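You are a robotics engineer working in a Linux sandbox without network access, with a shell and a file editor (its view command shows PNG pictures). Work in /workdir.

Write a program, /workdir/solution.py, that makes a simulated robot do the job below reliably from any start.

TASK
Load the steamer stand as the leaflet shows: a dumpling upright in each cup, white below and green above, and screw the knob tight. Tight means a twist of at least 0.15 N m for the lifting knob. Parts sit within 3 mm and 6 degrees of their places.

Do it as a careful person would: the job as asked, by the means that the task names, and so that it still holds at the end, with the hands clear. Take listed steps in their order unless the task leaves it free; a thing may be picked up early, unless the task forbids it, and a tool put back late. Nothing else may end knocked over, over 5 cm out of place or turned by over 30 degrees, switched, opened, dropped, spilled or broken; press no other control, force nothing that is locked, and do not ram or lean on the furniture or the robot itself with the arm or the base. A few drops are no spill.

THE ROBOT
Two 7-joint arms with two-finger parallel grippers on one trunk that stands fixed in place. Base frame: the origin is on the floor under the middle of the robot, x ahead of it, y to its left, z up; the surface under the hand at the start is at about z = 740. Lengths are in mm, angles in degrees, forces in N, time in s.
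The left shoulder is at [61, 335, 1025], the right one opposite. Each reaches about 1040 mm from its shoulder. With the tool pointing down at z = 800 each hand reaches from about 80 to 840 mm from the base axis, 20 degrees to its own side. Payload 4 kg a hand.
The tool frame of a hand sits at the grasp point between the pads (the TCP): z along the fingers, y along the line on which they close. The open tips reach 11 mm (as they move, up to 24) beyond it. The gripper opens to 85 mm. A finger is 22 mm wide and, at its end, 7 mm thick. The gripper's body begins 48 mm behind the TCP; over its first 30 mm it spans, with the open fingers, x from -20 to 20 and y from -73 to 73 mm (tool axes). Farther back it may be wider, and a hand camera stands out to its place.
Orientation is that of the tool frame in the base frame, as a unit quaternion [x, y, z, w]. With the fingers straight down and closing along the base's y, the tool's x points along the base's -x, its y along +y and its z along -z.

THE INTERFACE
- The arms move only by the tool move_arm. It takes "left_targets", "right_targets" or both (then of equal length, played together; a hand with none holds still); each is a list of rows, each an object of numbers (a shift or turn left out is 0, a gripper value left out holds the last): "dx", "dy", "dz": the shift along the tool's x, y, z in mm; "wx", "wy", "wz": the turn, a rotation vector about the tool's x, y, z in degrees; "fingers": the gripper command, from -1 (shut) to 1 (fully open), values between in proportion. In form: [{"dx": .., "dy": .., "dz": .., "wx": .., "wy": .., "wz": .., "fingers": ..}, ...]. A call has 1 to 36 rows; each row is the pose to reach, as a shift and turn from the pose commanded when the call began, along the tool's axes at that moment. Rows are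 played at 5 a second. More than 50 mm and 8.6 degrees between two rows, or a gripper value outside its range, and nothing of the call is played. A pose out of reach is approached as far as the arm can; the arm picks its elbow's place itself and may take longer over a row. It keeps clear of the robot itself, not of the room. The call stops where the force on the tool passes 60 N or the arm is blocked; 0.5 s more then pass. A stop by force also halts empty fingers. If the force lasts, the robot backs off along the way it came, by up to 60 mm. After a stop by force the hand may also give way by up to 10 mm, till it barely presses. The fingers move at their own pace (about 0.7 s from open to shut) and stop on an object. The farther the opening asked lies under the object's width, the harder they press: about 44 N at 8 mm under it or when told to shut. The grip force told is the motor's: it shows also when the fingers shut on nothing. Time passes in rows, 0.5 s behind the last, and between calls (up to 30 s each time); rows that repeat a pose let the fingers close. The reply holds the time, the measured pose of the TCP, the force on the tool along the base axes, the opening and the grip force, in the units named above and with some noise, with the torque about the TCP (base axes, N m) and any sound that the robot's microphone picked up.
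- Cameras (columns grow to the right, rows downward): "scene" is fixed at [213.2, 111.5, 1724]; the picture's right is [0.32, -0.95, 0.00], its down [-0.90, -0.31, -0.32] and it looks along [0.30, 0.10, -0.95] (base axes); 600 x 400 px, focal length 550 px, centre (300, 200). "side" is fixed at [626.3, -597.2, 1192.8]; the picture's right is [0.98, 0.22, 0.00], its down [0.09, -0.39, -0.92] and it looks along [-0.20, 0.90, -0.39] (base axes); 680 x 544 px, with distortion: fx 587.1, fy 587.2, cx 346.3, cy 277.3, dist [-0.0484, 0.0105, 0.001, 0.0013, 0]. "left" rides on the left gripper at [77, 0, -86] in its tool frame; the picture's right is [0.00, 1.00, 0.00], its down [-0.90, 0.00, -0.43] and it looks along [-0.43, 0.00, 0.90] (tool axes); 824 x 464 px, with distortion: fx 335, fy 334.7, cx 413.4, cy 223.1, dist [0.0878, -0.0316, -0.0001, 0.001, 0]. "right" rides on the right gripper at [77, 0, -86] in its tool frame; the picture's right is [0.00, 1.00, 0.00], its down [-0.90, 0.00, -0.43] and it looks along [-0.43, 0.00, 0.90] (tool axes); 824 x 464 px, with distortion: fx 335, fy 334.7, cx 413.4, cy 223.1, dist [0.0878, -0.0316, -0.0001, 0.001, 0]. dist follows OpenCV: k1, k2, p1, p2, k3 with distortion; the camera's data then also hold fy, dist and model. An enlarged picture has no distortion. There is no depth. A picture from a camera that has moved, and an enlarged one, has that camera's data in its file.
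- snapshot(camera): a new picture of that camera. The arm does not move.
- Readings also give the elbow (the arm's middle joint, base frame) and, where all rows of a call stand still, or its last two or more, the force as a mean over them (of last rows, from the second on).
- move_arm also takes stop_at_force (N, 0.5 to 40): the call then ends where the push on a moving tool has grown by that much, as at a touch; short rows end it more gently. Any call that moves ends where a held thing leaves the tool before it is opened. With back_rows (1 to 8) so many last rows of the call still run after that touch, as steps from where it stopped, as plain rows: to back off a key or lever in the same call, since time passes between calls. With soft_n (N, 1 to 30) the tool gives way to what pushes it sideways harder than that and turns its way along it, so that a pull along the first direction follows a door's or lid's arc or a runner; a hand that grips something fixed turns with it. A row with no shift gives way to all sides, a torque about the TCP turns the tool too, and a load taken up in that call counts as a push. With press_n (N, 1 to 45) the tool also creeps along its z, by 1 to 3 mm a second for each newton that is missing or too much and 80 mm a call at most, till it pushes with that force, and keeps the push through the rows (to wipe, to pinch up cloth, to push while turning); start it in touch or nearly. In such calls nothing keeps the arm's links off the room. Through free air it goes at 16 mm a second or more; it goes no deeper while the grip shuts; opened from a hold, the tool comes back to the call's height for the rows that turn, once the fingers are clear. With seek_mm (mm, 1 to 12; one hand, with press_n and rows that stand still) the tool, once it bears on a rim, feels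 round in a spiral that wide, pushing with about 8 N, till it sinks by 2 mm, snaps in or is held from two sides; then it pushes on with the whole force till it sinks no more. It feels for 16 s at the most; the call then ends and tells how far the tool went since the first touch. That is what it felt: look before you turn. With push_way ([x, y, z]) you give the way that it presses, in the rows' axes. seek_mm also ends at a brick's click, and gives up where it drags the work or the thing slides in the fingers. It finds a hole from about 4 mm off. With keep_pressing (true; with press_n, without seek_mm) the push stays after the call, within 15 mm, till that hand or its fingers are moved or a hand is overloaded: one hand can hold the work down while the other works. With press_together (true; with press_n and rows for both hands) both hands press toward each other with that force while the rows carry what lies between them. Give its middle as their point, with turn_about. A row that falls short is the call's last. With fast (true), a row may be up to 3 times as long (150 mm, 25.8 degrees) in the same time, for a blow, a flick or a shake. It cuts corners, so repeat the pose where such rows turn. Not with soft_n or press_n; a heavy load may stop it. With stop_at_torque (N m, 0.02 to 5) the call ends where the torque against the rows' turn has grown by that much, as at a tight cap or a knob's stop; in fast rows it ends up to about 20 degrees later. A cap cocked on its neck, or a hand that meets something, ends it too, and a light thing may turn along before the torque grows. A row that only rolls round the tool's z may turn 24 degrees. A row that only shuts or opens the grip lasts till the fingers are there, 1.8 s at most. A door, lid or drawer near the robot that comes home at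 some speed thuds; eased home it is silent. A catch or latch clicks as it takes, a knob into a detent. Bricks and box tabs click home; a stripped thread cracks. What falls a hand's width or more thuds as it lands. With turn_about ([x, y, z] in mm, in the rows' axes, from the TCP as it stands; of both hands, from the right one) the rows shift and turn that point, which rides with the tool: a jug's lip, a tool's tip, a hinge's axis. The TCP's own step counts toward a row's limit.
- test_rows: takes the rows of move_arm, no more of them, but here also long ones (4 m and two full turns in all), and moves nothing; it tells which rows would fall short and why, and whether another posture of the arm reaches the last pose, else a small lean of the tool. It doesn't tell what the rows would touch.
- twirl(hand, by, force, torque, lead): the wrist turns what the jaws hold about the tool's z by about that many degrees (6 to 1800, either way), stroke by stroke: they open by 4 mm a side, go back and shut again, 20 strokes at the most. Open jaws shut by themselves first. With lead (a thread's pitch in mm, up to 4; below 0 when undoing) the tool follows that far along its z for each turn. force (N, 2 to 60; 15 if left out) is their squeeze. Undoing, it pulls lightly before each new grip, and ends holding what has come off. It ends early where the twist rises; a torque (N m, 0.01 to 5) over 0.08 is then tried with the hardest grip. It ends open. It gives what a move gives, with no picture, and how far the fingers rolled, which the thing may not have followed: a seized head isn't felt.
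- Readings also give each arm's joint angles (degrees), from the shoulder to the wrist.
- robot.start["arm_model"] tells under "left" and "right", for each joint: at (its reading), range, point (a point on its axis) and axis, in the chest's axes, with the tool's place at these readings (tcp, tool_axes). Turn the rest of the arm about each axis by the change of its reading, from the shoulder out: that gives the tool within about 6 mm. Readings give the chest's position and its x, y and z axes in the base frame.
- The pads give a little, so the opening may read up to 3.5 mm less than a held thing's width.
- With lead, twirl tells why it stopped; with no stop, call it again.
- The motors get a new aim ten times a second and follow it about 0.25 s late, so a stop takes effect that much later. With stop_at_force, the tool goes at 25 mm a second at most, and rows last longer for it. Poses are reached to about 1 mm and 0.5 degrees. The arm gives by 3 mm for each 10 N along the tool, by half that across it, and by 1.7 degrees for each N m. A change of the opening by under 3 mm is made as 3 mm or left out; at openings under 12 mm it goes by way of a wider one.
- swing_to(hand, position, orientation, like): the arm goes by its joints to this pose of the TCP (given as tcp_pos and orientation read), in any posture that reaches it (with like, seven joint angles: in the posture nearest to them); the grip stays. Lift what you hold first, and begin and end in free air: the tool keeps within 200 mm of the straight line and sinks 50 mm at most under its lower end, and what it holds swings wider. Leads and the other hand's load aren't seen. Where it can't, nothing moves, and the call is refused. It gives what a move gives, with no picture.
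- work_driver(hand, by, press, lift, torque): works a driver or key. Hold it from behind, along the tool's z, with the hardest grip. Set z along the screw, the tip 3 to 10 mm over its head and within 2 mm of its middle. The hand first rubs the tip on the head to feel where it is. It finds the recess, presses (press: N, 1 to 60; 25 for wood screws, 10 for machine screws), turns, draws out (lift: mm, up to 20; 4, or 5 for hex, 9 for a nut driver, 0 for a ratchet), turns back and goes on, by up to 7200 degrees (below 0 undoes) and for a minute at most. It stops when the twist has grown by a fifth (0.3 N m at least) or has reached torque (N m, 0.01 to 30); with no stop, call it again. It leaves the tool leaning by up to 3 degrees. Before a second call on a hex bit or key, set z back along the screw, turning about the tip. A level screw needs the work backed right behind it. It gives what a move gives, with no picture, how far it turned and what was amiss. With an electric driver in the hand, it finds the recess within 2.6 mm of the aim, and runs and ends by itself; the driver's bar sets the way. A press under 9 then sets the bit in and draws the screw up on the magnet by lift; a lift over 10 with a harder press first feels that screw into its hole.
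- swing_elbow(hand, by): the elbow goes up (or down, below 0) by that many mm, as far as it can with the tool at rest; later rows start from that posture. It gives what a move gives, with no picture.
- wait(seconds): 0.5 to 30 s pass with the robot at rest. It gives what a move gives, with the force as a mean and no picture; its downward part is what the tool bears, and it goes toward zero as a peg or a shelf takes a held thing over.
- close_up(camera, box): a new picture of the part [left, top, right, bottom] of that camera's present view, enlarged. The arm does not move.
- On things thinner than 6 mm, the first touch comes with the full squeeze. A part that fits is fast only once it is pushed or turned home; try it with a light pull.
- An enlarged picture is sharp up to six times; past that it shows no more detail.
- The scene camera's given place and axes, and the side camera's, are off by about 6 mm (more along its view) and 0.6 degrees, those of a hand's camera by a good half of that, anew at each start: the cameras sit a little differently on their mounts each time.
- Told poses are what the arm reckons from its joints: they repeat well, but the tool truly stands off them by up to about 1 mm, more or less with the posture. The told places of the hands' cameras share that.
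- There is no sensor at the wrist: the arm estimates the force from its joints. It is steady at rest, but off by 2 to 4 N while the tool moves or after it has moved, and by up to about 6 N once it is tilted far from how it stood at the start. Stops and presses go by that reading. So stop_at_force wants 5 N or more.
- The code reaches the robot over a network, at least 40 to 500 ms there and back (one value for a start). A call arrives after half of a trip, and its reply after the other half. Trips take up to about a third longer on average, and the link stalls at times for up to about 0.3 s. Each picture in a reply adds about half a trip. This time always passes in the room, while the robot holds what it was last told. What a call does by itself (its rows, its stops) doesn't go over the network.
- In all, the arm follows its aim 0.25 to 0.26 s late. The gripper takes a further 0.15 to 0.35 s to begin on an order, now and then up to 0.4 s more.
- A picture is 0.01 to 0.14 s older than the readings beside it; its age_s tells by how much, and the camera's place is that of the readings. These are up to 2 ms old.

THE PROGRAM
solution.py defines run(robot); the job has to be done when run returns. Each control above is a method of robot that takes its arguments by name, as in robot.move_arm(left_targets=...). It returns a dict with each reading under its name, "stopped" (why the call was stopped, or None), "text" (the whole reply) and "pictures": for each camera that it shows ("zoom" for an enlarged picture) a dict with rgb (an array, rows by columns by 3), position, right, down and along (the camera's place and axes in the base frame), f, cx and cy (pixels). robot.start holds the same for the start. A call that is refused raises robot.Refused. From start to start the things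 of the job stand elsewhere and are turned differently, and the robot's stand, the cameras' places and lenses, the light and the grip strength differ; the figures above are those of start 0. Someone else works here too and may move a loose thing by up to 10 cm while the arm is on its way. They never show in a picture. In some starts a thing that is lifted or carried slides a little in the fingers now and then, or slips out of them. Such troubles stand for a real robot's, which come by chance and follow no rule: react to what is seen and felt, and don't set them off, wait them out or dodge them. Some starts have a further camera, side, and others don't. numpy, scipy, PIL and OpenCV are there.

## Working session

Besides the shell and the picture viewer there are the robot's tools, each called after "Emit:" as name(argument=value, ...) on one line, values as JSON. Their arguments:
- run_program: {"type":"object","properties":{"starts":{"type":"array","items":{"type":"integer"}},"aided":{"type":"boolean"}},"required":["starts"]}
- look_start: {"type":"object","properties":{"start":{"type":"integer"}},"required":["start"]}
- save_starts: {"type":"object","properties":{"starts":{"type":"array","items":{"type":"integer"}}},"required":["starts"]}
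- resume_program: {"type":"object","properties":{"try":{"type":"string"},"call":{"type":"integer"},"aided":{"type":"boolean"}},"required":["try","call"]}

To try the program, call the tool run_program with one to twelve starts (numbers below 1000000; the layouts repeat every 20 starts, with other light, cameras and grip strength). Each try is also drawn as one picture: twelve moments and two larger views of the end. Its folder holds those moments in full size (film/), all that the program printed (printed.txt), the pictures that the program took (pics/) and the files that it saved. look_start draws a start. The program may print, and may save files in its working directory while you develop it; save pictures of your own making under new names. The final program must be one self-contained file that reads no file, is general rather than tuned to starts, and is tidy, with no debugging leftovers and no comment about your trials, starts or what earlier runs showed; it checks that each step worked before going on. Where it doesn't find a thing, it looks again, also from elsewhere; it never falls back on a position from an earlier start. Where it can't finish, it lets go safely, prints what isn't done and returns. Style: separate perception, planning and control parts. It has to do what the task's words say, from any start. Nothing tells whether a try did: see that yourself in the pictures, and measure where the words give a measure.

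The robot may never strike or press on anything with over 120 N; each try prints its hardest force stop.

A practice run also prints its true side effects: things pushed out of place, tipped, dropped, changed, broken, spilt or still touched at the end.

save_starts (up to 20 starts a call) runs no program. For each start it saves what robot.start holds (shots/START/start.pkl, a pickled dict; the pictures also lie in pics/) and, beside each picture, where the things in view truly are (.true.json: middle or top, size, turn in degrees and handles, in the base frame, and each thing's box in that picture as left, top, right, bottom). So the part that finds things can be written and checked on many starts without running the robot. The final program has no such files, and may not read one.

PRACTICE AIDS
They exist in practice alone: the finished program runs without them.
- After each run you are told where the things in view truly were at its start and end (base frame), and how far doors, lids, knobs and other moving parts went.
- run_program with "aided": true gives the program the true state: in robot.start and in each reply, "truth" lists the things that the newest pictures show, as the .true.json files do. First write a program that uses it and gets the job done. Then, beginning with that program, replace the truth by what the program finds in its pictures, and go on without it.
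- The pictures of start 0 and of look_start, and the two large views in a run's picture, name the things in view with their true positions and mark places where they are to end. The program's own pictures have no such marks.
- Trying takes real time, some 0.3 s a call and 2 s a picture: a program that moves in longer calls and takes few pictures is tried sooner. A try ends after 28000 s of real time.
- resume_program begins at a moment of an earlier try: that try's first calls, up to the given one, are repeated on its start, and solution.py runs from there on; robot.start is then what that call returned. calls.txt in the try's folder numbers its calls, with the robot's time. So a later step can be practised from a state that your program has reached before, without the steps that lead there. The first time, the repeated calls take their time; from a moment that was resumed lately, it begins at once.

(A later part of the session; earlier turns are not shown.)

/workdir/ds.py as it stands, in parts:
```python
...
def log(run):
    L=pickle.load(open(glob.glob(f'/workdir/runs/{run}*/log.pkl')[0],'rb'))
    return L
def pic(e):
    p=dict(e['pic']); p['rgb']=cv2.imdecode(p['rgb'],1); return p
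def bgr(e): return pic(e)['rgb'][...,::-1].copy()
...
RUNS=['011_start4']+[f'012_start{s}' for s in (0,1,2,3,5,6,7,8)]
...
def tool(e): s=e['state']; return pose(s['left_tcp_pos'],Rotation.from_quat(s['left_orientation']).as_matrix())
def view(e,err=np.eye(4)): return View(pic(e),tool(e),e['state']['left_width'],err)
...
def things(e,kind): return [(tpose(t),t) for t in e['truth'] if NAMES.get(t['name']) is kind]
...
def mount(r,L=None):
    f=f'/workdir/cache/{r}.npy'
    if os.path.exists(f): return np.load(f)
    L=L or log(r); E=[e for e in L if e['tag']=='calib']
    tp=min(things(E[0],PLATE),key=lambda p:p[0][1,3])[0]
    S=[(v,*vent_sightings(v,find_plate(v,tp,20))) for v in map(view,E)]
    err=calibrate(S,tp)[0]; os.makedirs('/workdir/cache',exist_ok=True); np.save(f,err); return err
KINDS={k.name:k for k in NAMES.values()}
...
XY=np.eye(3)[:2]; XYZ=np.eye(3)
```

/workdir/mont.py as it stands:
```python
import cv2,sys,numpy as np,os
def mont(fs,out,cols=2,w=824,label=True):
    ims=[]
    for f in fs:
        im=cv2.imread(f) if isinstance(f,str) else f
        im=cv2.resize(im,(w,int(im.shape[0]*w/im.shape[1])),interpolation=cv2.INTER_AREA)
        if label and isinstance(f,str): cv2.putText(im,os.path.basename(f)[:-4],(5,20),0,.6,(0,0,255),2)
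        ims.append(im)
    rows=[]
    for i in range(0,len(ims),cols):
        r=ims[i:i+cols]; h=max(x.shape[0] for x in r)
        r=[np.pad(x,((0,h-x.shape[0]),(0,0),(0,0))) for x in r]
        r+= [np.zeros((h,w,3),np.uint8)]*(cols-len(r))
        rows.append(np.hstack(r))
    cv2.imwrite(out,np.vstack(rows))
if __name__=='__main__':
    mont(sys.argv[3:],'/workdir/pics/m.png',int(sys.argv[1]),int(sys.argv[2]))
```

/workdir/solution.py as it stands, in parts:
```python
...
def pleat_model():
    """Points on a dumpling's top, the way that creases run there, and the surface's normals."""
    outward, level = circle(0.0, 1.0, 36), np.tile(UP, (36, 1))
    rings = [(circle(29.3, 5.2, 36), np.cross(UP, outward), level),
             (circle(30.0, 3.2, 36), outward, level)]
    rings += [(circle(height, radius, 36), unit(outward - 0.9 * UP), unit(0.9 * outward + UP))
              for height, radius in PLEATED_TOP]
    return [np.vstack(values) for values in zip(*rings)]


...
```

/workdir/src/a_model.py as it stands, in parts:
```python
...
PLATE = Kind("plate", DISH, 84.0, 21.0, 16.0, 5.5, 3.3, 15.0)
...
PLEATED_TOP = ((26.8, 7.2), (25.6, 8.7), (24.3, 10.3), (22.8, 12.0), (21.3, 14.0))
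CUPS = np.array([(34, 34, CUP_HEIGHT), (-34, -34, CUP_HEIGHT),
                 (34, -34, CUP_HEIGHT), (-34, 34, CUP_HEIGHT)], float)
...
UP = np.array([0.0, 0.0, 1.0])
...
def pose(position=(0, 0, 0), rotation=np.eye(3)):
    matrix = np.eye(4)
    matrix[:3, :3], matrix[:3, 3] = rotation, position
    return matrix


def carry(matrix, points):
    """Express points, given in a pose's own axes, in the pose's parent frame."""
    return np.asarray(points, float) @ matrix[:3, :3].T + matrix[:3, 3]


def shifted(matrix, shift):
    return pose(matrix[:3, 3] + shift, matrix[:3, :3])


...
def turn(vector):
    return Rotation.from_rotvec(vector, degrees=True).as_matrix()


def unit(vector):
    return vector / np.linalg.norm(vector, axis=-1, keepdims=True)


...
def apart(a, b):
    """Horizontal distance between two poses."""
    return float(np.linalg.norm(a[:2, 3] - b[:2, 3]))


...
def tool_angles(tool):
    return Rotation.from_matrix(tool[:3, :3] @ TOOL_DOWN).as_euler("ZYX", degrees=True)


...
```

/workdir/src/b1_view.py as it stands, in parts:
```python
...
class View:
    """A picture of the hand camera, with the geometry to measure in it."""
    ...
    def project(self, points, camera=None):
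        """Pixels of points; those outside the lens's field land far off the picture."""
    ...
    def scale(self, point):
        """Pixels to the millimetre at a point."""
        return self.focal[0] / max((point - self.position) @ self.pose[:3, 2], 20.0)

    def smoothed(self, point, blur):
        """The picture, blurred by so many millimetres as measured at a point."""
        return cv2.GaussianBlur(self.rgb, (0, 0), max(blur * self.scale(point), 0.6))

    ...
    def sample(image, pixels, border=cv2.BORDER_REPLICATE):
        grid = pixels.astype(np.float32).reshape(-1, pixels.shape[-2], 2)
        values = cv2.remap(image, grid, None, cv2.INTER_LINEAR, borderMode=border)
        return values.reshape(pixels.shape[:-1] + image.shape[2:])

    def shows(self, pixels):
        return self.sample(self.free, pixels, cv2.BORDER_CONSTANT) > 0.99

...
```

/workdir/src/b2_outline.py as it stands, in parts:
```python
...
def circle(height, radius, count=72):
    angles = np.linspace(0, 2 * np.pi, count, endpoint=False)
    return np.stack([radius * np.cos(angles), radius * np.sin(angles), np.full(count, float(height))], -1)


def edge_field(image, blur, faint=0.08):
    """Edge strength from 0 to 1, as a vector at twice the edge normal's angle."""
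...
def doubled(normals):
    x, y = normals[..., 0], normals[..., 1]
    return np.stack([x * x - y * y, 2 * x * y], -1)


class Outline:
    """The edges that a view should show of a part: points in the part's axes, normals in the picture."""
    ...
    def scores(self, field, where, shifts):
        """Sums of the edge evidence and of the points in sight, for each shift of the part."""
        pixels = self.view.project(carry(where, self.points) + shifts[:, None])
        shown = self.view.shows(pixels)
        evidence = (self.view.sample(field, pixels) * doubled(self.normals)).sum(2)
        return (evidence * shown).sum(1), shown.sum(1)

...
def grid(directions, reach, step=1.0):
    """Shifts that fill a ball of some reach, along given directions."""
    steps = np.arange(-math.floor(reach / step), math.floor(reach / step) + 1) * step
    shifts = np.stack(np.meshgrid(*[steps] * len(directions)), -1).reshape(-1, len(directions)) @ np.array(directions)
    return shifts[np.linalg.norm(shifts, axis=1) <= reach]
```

```bash
cd /workdir && cut -c1-260 runs/016_start4/printed.txt | grep -v '^\.\.\.' | tail -32
```

```text
     #92 standing white dumpling sight<inspect s=0.61 err [-0.  -0.1  0.3] tilt 0.2/0
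   off 0.4 askew 0.2
The white dumpling is in place.
     #96 standing white dumpling sight<locate s=0.86 err [-0.1  0.9  0.2] tilt 2.8/0
     #98 standing white dumpling sight<locate s=0.74 err [0.2 0.5 0.2] tilt 2.8/0
     #106 held white dumpling s=0.78 w=34.8 f=1.5 slid [ 1.1  0.8 -0.7] 0.0 err [1.2 1.1 1.9] tilt 2.8/0
     #108 plate sight<check_stand [0.5 0.2] err [0.1 1.2 0.6] tilt 0.1/0
     #109 held white dumpling s=0.69 w=34.8 f=2.2 slid [ 0.2 -0.5 -0.1] 0.0 err [0.9 0.8 1.3] tilt 0.2/3
     #114 plate sight<check_stand [0.4 0.2] err [-0.   0.9  0.3] tilt 0.1/0
     #115 standing white dumpling sight<inspect s=0.72 err [ 0.4  0.1 -0.1] tilt 3.1/0
   off 1.2 askew 3.1
The white dumpling is in place.
     #119 standing white dumpling sight<locate s=0.88 err [-0.3  1.   0.2] tilt 1.5/0
     #122 standing white dumpling sight<locate s=0.76 err [-0.5  0.5  0.2] tilt 0.7/0
     #131 held white dumpling s=0.73 w=35.2 f=2.1 slid [0.4 0.5 0.5] 3.3 err [-0.1  0.1 -0.2] tilt 3.7/0
     #133 plate sight<check_stand [0.2 0.2] err [-0.1  0.8  0.6] tilt 0.2/0
     #134 held white dumpling s=0.65 w=35.2 f=2.9 slid [-1.1  0.2  1.2] 0.0 err [-0.8  0.2 -1.2] tilt 0.3/1
     #140 plate sight<check_stand [0.3 0.1] err [-0.3  1.   0.6] tilt 0.3/0
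     #141 standing white dumpling sight<inspect s=0.62 err [0.  0.9 0.1] tilt 0.3/0
   off 0.3 askew 0.3
The white dumpling is in place.
     #146 standing white dumpling sight<locate s=0.84 err [-0.4  1.2  0.2] tilt 0.0/0
     #148 standing white dumpling sight<locate s=0.65 err [-0.9  0.7  0.1] tilt 7.2/0
     #156 held white dumpling s=0.55 w=34.8 f=1.9 slid [ 7.6  1.  -7.3] 10.0 err [ 0.6 -6.7  3.7] tilt 17.1/0
Trouble: the move was refused (it found no way there; nothing moved).
Trouble: the move was refused (it found no way there; nothing moved).
Trouble: the move was refused (it found no way there; nothing moved).
Trouble: the move was refused (it found no way there; nothing moved).
Trouble: the move was refused (it found no way there; nothing moved).
Trouble: the move was refused (it found no way there; nothing moved).
Not done: the step would not work.
END 157 309.1
```

```bash
cd /workdir && cat >> ds.py <<'EOF'
def nview(e): return View(pic(e),tool(e),e['state']['left_width'],e['err'])
def bycall(L,n): return [e for e in L if e['call']==n][0]
EOF
cat > t21.py <<'EOF'
from ds import *
from mont import mont
L0=log('016_start0'); L4=log('016_start4')
mont([bgr(bycall(L0,n)) for n in (93,141,123,134)]+[bgr(bycall(L4,n)) for n in (148,156)],'pics/m.png',2,824)
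print(bycall(L4,156)['state'])
print(tool_angles(tool(bycall(L4,156))))
EOF
python t21.py; tail -5 runs/016_start4/calls.txt
```

```text
{'stopped': None, 'time_s': 306.0, 'left_tcp_pos': [574.2, 465.0, 900.5], 'left_orientation': [0.782, -0.599, -0.137, -0.107], 'left_contact_force': [1.2, 0.7, -1.1], 'left_wrist_torque': [0.04, 0.17, 0.03], 'left_width': 34.8, 'left_grasp_force': 1.9, 'left_joint angles': [-3.4, 39.8, 0.3, 80.1, 21.4, 65.7, 68.7], 'left_elbow': [327.8, 352.0, 1348.1], 'right_tcp_pos': [479.3, -444.9, 1074.7], 'right_orientation': [0.504, 0.864, 0.002, -0.001], 'right_contact_force': [1.0, 0.8, -0.1], 'right_wrist_torque': [-0.08, 0.17, 0.05], 'right_width': 85.2, 'right_grasp_force': 0.0, 'right_joint angles': [-13.9, 17.0, 2.4, 80.8, -0.9, 82.3, 135.8], 'right_elbow': [179.0, -364.8, 1426.8], "left joints allow a turn about the tool's z of": [120.0, -300.0], 'chest position': [0.1, 0.2, 1024.9], 'chest axes': [[1.0, 0.0, 0.0], [0.0, 1.0, 0.0], [0.0, 0.0, 1.0]]}
[105.1315302  -20.01512231  -0.19636731]
153 301.3 s move_arm
154 302.5 s wait
155 306.0 s move_arm
156 306.2 s close_up
157 309.1 s swing_to
```

View /workdir/pics/m.png

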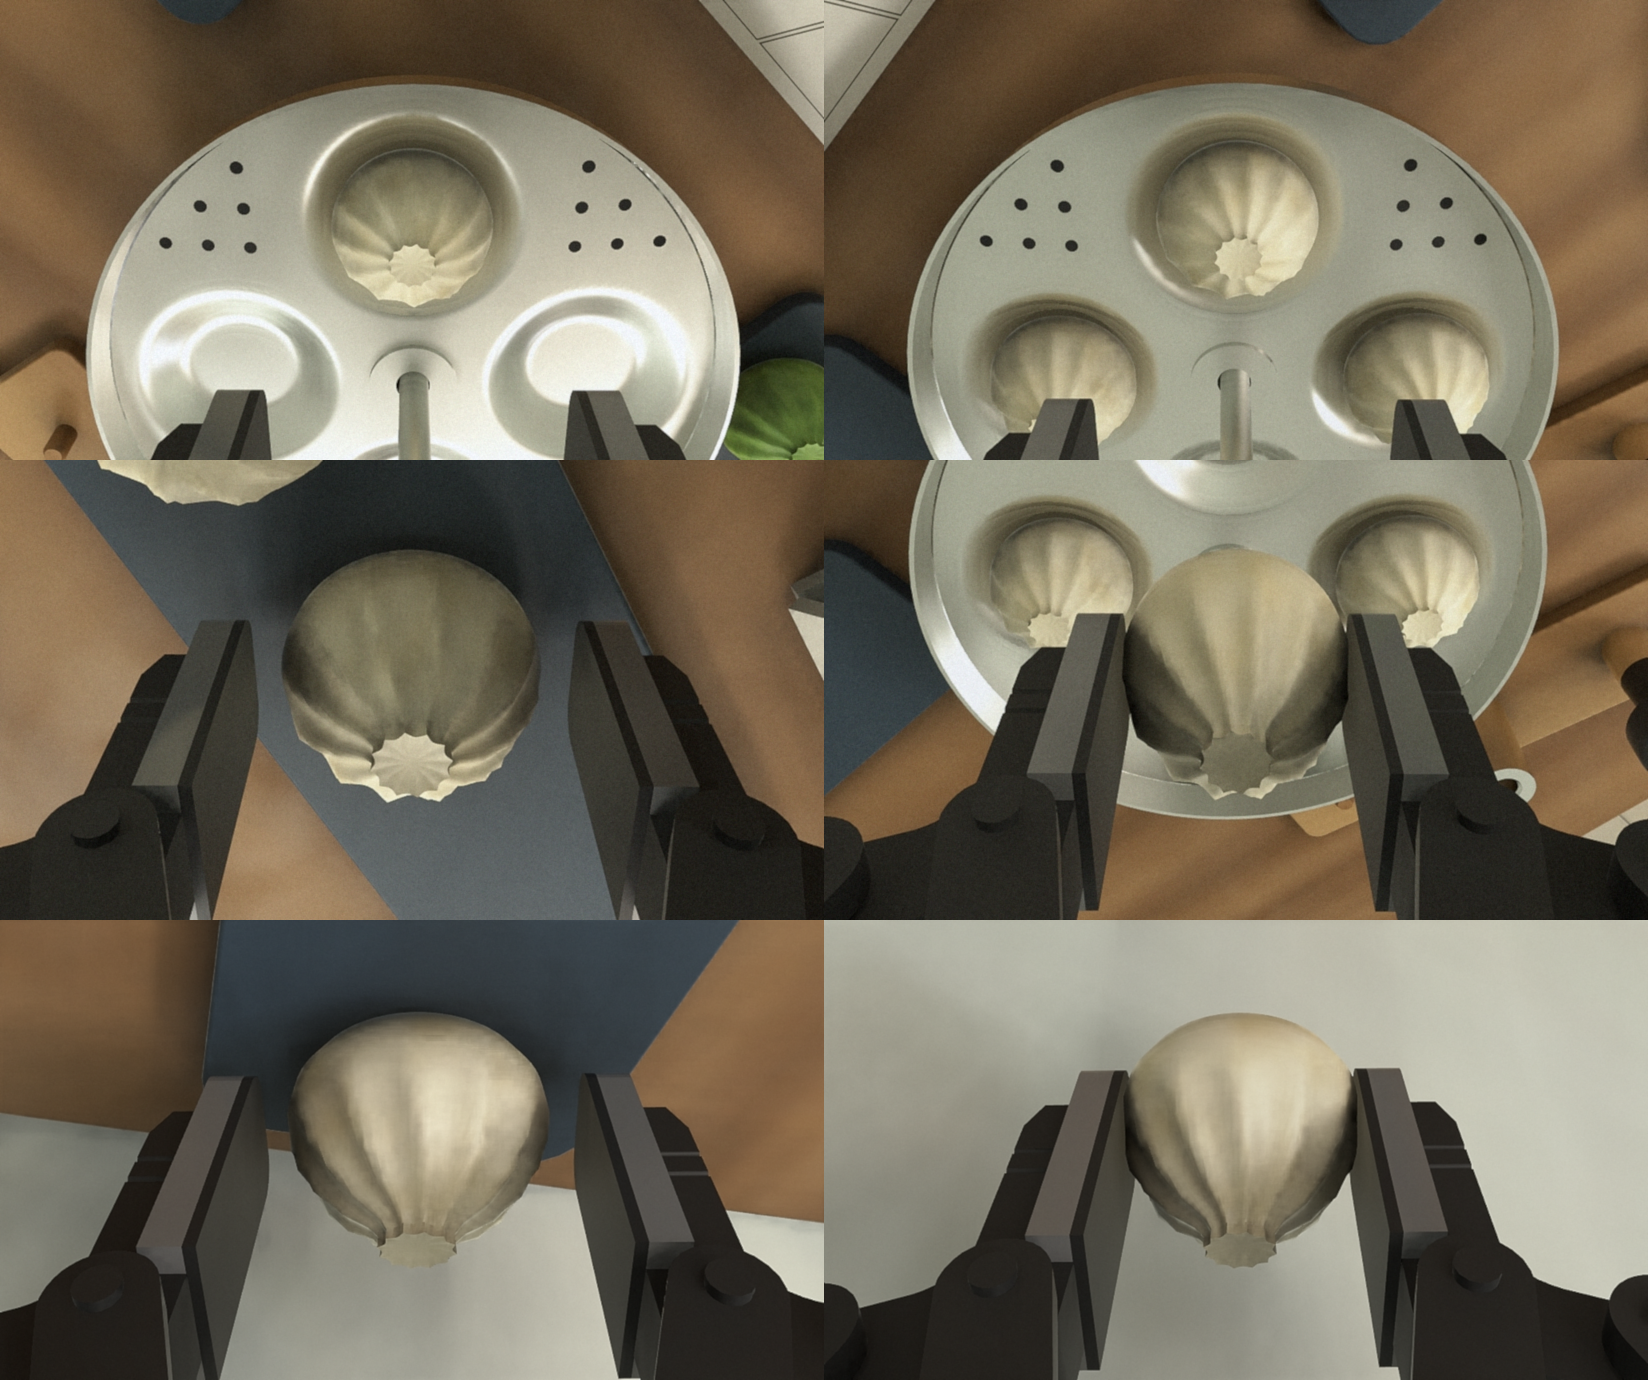

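```bash
cd /workdir && cp src/b3_pleats.py cache/b3_old.py && cat > src/b3_pleats.py <<'EOF'


# ----- Dumplings, by their pleats as well -------------------------------------

def pleat_model():
    """Points on a dumpling's top, the way that creases run there, and the surface's normals."""
    outward, level = circle(0.0, 1.0, 36), np.tile(UP, (36, 1))
    rings = [(circle(29.3, 5.2, 36), np.cross(UP, outward), level),
             (circle(30.0, 3.2, 36), outward, level)]
    rings += [(circle(height, radius, 36), unit(outward - 0.9 * UP), unit(0.9 * outward + UP))
              for height, radius in PLEATED_TOP]
    return [np.vstack(values) for values in zip(*rings)]


def pleat_evidence(view, where, shifts):
    """How well a view's creases bear out a dumpling, for each shift of a pose."""
    points, runs, normals = pleat_model()
    points, runs, normals = carry(where, points), runs @ where[:3, :3].T, normals @ where[:3, :3].T
    along = unit(view.project(points + 0.5 * runs) - view.project(points) + 1e-9)
    field = edge_field(view.smoothed(where[:3, 3], 0.35), 0.35 * view.scale(where[:3, 3]), 0.025)
    pixels = view.project(points + shifts[:, None])
    facing = np.clip(3.0 * (normals * unit(view.position - points)).sum(1) - 0.6, 0.0, 1.0) * view.shows(pixels)
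    evidence = -(facing * (view.sample(field, pixels) * doubled(along)).sum(2)).sum(1)
    return evidence / (facing.sum(1) + 0.15 * len(points))


def outline_evidence(view, kind, where, shifts):
    """How well a view's edges bear out a part's outline, for each shift of a pose."""
    outline = Outline(view, kind, where)
    field = edge_field(view.smoothed(where[:3, 3], 0.5), 0.5 * outline.scale)
    evidence, count = outline.scores(field, where, shifts)
    return evidence / (count + 0.25 * len(outline.points))
EOF
cat > t22.py <<'EOF'
from ds import *
import collections
rng=np.random.default_rng(0); R=collections.defaultdict(list)
def both(v,kind,g,S,w=1):
    o=outline_evidence(v,kind,g,S); p=pleat_evidence(v,g,S); return o,p
def rec(key,v,kind,tp,g,S,ax):
    o,p=both(v,kind,g,S); row=[]
    for sc in (o,p,o+p):
        i=np.argmax(sc); row+=list((g[:3,3]+S[i]-tp[:3,3])@ax.T)
    R[key].append(row+[o[i],p[i],(o+p)[i]])
for r in RUNS[2:]+['016_start0','016_start4']:
    L=log(r); new=r.startswith('016'); err=None if new else mount(r,L)
    for i,e in enumerate(L):
        if new:
            name=e['kind']; z=e['pic']['f']>400; tag=e['tag']
            tag='placedz' if 'inspect' in tag and z else 'carried' if 'check_load' in tag else 'hoverzoom' if 'locate' in tag else 'overcup' if 'bring_over' in tag else None
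            if r=='016_start0' and e['call']>170: continue
        else: tag,_,name=e['tag'].partition(' ')
        if 'dump' not in name or tag not in('hoverzoom','placed','placedz','carried','lifted','overcup'): continue
        kind=KINDS[name]; T=tool(e); v=view(e,e['err'] if new else err); x,y,z=T[:3,:3].T
        if tag=='overcup':
            P=max(things(e,PLATE),key=lambda p:p[0][2,3])[0]; c=min(carry(P,CUPS),key=lambda c:np.linalg.norm(c[:2]-T[:2,3]))
            if any(np.linalg.norm(p[0][:3,3]-c)<10 for p in things(e,kind)): continue
            rec((name,'empty'),v,kind,pose(c),pose(c),grid(XY,8,.5),XY); continue
        if tag.startswith('placed'): tp=min(things(e,kind),key=lambda p:apart(p[0],T))[0]
        else: tp=min(things(e,kind),key=lambda p:np.linalg.norm(p[0][:3,3]-T[:3,3]))[0]
        if tag in('carried','lifted'):
            if e['state']['left_grasp_force']<.8: continue
            g=pose(tp[:3,3],turn(UP*tool_angles(T)[0]))@np.diag([1,(e['state']['left_width']+1.7)/40,1,1])
            h=unit(x*[1,1,0]); rec((name,'held x'),v,kind,tp,g,grid([h],8,.5),np.array([h,UP]))
            rec((name,'held xz'),v,kind,tp,g,grid([h,UP],8,.5),np.array([h,UP]))
        else: rec((name,tag),v,kind,tp,shifted(tp,np.r_[rng.uniform(-3,3,2),0]),grid(XY,8,.5),np.array([unit(x*[1,1,0])[:3],y]))
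for k,a in sorted(R.items()):
    a=np.array(a); print(k,len(a),'\n   mean',np.round(a.mean(0),2),'\n   sd  ',np.round(a.std(0),2),'\n   max ',np.round(np.abs(a).max(0),2),'min',a[:,6:].min(0).round(2))
EOF
python t22.py
```

```text
('green dumpling', 'empty') 24 
   mean [ 2.81 -0.08  3.77  0.19  4.19 -0.02  0.2   0.01  0.21] 
   sd   [4.27 4.9  5.04 3.88 4.07 4.71 0.05 0.03 0.06] 
   max  [8.   8.   7.5  7.5  8.   8.   0.32 0.1  0.34] min [ 0.1  -0.06  0.12]
('green dumpling', 'held x') 47 
   mean [-0.06  0.   -0.91  0.   -0.29  0.    0.45  0.24  0.7 ] 
   sd   [0.55 0.   1.12 0.   0.6  0.   0.07 0.04 0.1 ] 
   max  [1.5  0.   4.   0.   1.5  0.   0.56 0.32 0.84] min [0.28 0.09 0.39]
('green dumpling', 'held xz') 47 
   mean [-0.72 -1.18 -3.47 -2.84 -0.51 -0.55  0.47  0.25  0.71] 
   sd   [0.95 1.47 2.64 3.21 1.02 1.7  0.06 0.04 0.09] 
   max  [3.5  6.5  6.   7.   3.5  6.5  0.57 0.33 0.85] min [0.33 0.1  0.47]
('green dumpling', 'hoverzoom') 24 
   mean [-0.44  0.2  -1.02  0.08 -0.66  0.18  0.64  0.23  0.87] 
   sd   [0.6  0.67 0.56 0.64 0.61 0.67 0.02 0.04 0.04] 
   max  [1.8  1.46 2.23 1.46 2.23 1.46 0.67 0.33 0.98] min [0.6  0.13 0.79]
('green dumpling', 'placed') 24 
   mean [ 0.29 -0.04 -0.61 -0.05 -0.01 -0.1   0.55  0.22  0.77] 
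   sd   [0.53 0.8  0.62 0.49 0.64 0.73 0.05 0.03 0.05] 
   max  [1.58 2.65 2.27 1.23 1.58 2.16 0.63 0.27 0.88] min [0.45 0.16 0.68]
('white dumpling', 'empty') 34 
   mean [ 2.76 -2.54  1.24  0.37  2.6   1.1   0.29  0.11  0.39] 
   sd   [2.68 5.68 3.67 5.16 2.26 4.77 0.04 0.02 0.04] 
   max  [7.5  8.   7.5  8.   6.5  7.5  0.36 0.15 0.51] min [0.24 0.05 0.34]
('white dumpling', 'held x') 68 
   mean [ 0.04  0.   -1.23  0.   -0.25  0.    0.39  0.22  0.61] 
   sd   [0.59 0.   1.18 0.   0.64 0.   0.08 0.04 0.1 ] 
   max  [2.   0.   5.   0.   2.   0.   0.56 0.31 0.81] min [0.19 0.07 0.26]
('white dumpling', 'held xz') 68 
   mean [-0.04 -0.18 -3.33 -2.11  0.36  0.77  0.41  0.23  0.64] 
   sd   [1.4  2.02 2.52 2.9  1.13 1.64 0.07 0.04 0.09] 
   max  [5.   6.   7.5  6.5  4.   5.5  0.58 0.3  0.83] min [0.22 0.07 0.33]
('white dumpling', 'hoverzoom') 48 
   mean [-0.16  0.03 -0.78 -0.06 -0.39  0.03  0.67  0.23  0.9 ] 
   sd   [0.61 0.56 1.02 0.71 0.66 0.57 0.06 0.04 0.06] 
   max  [1.64 1.22 4.95 2.38 2.76 1.22 0.71 0.28 0.98] min [0.52 0.11 0.73]
('white dumpling', 'placed') 27 
   mean [-0.02  0.01 -0.4  -0.16 -0.19 -0.03  0.61  0.22  0.83] 
   sd   [0.62 0.56 0.58 0.63 0.56 0.63 0.04 0.02 0.05] 
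   max  [1.45 1.3  1.84 1.3  1.29 1.3  0.67 0.27 0.93] min [0.5  0.18 0.71]
('white dumpling', 'placedz') 6 
   mean [ 0.08 -0.02 -0.33 -0.07 -0.16 -0.01  0.43  0.24  0.67] 
   sd   [0.44 0.4  0.26 0.36 0.4  0.4  0.07 0.03 0.09] 
   max  [0.71 0.81 0.86 0.82 0.86 0.82 0.54 0.28 0.82] min [0.35 0.19 0.54]
```

```bash
cd /workdir && ls && wc -l src/* && cat build.sh && cat src/a_model.py
```

```text
__pycache__
base_dev.py
build.sh
cache
cam_dev.py
ds.py
kin_dev.py
lib_dev.py
mont.py
pics
runs
shots
solution.py
src
start0
t1.py
t10.py
t11.py
t12.py
t13.py
t14.py
t15.py
t16.py
t17.py
t18.py
t19.py
t2.py
t20.py
t21.py
t22.py
t3.py
t4.py
t5.py
t6.py
t7.py
t8.py
t9.py
t9b.py
  225 src/a_model.py
  190 src/b1_view.py
  126 src/b2_outline.py
   32 src/b3_pleats.py
  205 src/b4_survey.py
  264 src/c_plan.py
   97 src/d_control.py
  375 src/e_job.py
   49 src/x_dev.py
 1563 total
#!/bin/bash
cd /workdir/src
if [ "$1" = final ]; then cat a_*.py b*.py c_*.py d_*.py e_*.py > ../solution.py; else cat a_*.py b*.py c_*.py d_*.py e_*.py x_dev.py > ../solution.py; fi
cd .. && python -c "import solution" && wc -l solution.py
"""Load the dumpling steamer stand in the leaflet's order and tighten its knob.

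The left arm does the work, guided by its hand camera. Lengths are in mm and
angles in degrees. A pose is a 4 x 4 matrix; a part's pose has its origin in the
middle of the part's underside and its z along the part's axis.
"""
import functools
import itertools
import math
from dataclasses import dataclass

import cv2
import numpy as np
from scipy import ndimage
from scipy.optimize import least_squares
from scipy.spatial import KDTree
from scipy.spatial.transform import Rotation

# =============================================================================
# Models of the parts and of the hand
# =============================================================================


@dataclass(frozen=True)
class Shape:
    """A round part: convex bodies as (height, radius) profiles, and sharp rings on its end faces."""
    bodies: tuple
    rings: tuple = ()


@dataclass(frozen=True, eq=False)
class Kind:
    """A sort of part, and how the fingers take it."""
    name: str
    shape: Shape
    radius: float
    height: float
    pinch_height: float  # of the pinched spot over the part's underside
    pinch_depth: float   # of that spot behind the fingertips
    width: float         # opening that holds the part
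    opening: float       # opening that clears the part


@dataclass(eq=False)
class Part:
    """A thing of some kind, where it was last seen."""
    kind: Kind
    pose: np.ndarray

    @property
    def middle(self):
        return carry(self.pose, self.kind.height / 2 * UP)


def tube(height):
    return Shape((((0, 10), (height, 10)),), ((height, 10), (height, 5.4), (0, 10), (0, 5.4)))


DISC = Shape((((8, 61.7),),))
DISH = Shape((((9, 83), (21, 84)),))
MUSHROOM = Shape((((0, 9), (15.5, 8.7), (29.5, 7.8)),
                  ((29.5, 7.8), (36.5, 15.9), (47, 15.8), (49, 14.1), (50, 13))))
PURSE = Shape((((0, 13), (3, 17.4), (6, 19.5), (9, 20), (12, 19.6), (15, 18.5), (18, 17), (21, 14.4),
                (25, 9.4), (30, 5)),))

STAND = Kind("stand", DISC, 62.0, 12.0, 0.0, 0.0, 0.0, 0.0)
PLATE = Kind("plate", DISH, 84.0, 21.0, 16.0, 5.5, 3.3, 15.0)
SHORT_SLEEVE = Kind("short sleeve", tube(21), 10.0, 21.0, 15.0, 6.0, 19.2, 31.0)
LONG_SLEEVE = Kind("long sleeve", tube(35), 10.0, 35.0, 27.0, 8.0, 19.2, 31.0)
KNOB = Kind("knob", MUSHROOM, 16.0, 50.0, 42.5, 6.5, 31.8, 45.0)
WHITE = Kind("white dumpling", PURSE, 20.0, 30.0, 10.5, 4.0, 34.2, 49.0)
GREEN = Kind("green dumpling", PURSE, 20.0, 30.0, 10.5, 4.0, 34.2, 49.0)
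SLEEVES = (SHORT_SLEEVE, LONG_SLEEVE)
DUMPLINGS = (WHITE, GREEN)
STEPS = (SHORT_SLEEVE, PLATE, *[WHITE] * 4, LONG_SLEEVE, PLATE, *[GREEN] * 4, KNOB)

NOMINAL_TABLE = 740.0
BOARD_HEIGHT, CLUTTER_HEIGHT, LEAFLET_LEAN = 8.0, 55.0, 28.0
POST_RADIUS, POST_HEIGHT = 4.0, 106.0
RIM_RADIUS, FLOOR_HEIGHT, HUB_HEIGHT, CUP_HEIGHT = 82.7, 9.8, 12.0, 2.0
THREAD_PITCH = 1.25
BELLY = np.array([0.0, 0.0, 12.0])
PLEATED_TOP = ((26.8, 7.2), (25.6, 8.7), (24.3, 10.3), (22.8, 12.0), (21.3, 14.0))
CUPS = np.array([(34, 34, CUP_HEIGHT), (-34, -34, CUP_HEIGHT),
                 (34, -34, CUP_HEIGHT), (-34, 34, CUP_HEIGHT)], float)
VENTS = np.array([(a * c - b * s, a * s + b * c, FLOOR_HEIGHT)
                  for c, s in ((1, 0), (0, 1), (-1, 0), (0, -1))
                  for a, b in ((58, 0), (66, -7), (66, 7), (74, -14), (74, 0), (74, 14))], float)

UP = np.array([0.0, 0.0, 1.0])
LEVEL = np.eye(3)[:2]
TOOL_DOWN = np.diag([-1.0, 1.0, -1.0])
FULL_OPENING = 85.0
CAMERA, GAZE = np.array([77.0, 0.0, -86.0]), np.array([-0.25, 0.0, 0.97])
WRIST_LENGTH = 310.0


def pose(position=(0, 0, 0), rotation=np.eye(3)):
    matrix = np.eye(4)
    matrix[:3, :3], matrix[:3, 3] = rotation, position
    return matrix


def carry(matrix, points):
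    """Express points, given in a pose's own axes, in the pose's parent frame."""
    return np.asarray(points, float) @ matrix[:3, :3].T + matrix[:3, 3]


def shifted(matrix, shift):
    return pose(matrix[:3, 3] + shift, matrix[:3, :3])


def at_height(matrix, z):
    return shifted(matrix, (z - matrix[2, 3]) * UP)


def turn(vector):
    return Rotation.from_rotvec(vector, degrees=True).as_matrix()


def unit(vector):
    return vector / np.linalg.norm(vector, axis=-1, keepdims=True)


def heading(angle):
    return np.array([math.cos(math.radians(angle)), math.sin(math.radians(angle)), 0.0])


def bearing(vector):
    return math.degrees(math.atan2(vector[1], vector[0]))


def wrap(angle, period=360.0):
    return (angle + period / 2) % period - period / 2


def tilt(matrix):
    return math.degrees(math.acos(np.clip(matrix[2, 2], -1.0, 1.0)))


def levelling(axis):
    """The least rotation that brings an axis upright."""
    return Rotation.align_vectors([UP], [axis])[0].as_matrix()


def apart(a, b):
    """Horizontal distance between two poses."""
    return float(np.linalg.norm(a[:2, 3] - b[:2, 3]))


def difference(a, b, axis_only=False):
    """The distance between two poses, and the angle between them or between their z axes."""
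    change = np.linalg.inv(a) @ b
    angle = tilt(change) if axis_only else math.degrees(Rotation.from_matrix(change[:3, :3]).magnitude())
    return float(np.linalg.norm(change[:3, 3])), angle


def tool_pose(position, yaw, pitch=0.0, roll=0.0):
    """Fingers down; a positive pitch swings the hand camera over the fingertips."""
    lean = Rotation.from_euler("ZYX", [yaw, pitch, roll], degrees=True).as_matrix()
    return pose(position, lean @ TOOL_DOWN)


def tool_angles(tool):
    return Rotation.from_matrix(tool[:3, :3] @ TOOL_DOWN).as_euler("ZYX", degrees=True)


def tip_reach(opening):
    """How far the fingertips stand beyond the TCP; they swing on a linkage."""
    return math.sqrt(57.15 ** 2 - (opening / 2 - 5.0) ** 2) - 33.0


def hand_boxes(opening):
    """Boxes (x, y and z ranges in the tool frame) that together cover the hand."""
    tip, gap = tip_reach(opening), opening / 2
    finger = [((-11, 11), (gap, gap + 7), (tip - 37, tip - 3)),
              ((-7, 7), (gap, gap + 7), (tip - 3, tip)),
              ((-8, 8), (gap + 7, gap + 13), (tip - 37, tip - 7)),
              ((-14, 14), (gap, gap + 18), (tip - 48, tip - 35)),
              ((-14, 14), (gap + 18, gap + 35), (tip - 62, tip - 40)),
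              ((-18, 18), (30, 63 + gap / 4), (-80, tip - 62))]
    other = [(x, (-y[1], -y[0]), z) for x, y, z in finger]
    body = [((-20, 20), (-30, 30), (-95, -48)),
            ((-54, -30), (-17, 17), (-120, -78)),
            ((60, 98), (-13, 13), (-116, -80)),
            ((-38, 38), (-38, 38), (-135, -95)),
            ((-38, 80), (-43, 43), (-165, -135)),
            ((-48, 48), (-48, 48), (-240, -165)),
            ((-58, 58), (-58, 58), (-WRIST_LENGTH, -240))]
    return finger + other + body


class Linkage:
    """An arm's chain of joints."""

    def __init__(self, start, side):
        model, chest = start["arm_model"][side], np.array(start["chest position"])
        self.rest, self.limits = np.array(model["at"]), np.array(model["range"])
        self.points, self.axes = np.array(model["point"]) + chest, unit(np.array(model["axis"]))
        self.tool = pose(np.array(model["tcp"]) + chest, np.array(model["tool_axes"]).T)
        self.shoulder = self.points[1]

    def forward(self, joints):
        """The tool's pose, and each joint's place."""
        link, points = np.eye(4), []
        for point, rotation in zip(self.points, turn(self.axes * (joints - self.rest)[:, None])):
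            points.append(carry(link, point))
            link = link @ pose(point - rotation @ point, rotation)
        return link @ self.tool, np.array(points)

    def posture(self, tool):
        """The joints that bring the tool to a pose with the elbow at its highest; None if out of reach."""
        facing = bearing(tool[:3, 3] - WRIST_LENGTH * tool[:3, 2] - self.shoulder)
        joints = np.array([0.0, 30.0, 0.0, 90.0, 0.0, 60.0, 0.0])
        joints[0] = wrap(facing - bearing(self.forward(joints)[0][:3, 3] - self.shoulder)) * self.axes[0, 2]
        joints[6] = wrap(tool_angles(tool)[0] - tool_angles(self.forward(joints)[0])[0]) * np.sign(self.axes[6, 2])

        def misfit(joints):
            reached, points = self.forward(joints)
            twist = Rotation.from_matrix(reached[:3, :3] @ tool[:3, :3].T).as_rotvec(degrees=True)
            return np.r_[reached[:3, 3] - tool[:3, 3], 5.0 * twist, (points[3] - self.shoulder) @ heading(facing + 90)]

        low, high = self.limits.T + [[2.0], [-2.0]]
        solution = least_squares(misfit, np.clip(joints, low + 1, high - 1), bounds=(low, high), max_nfev=30)
        return solution.x if np.abs(solution.fun[:6]).max() < 2.0 else None
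```

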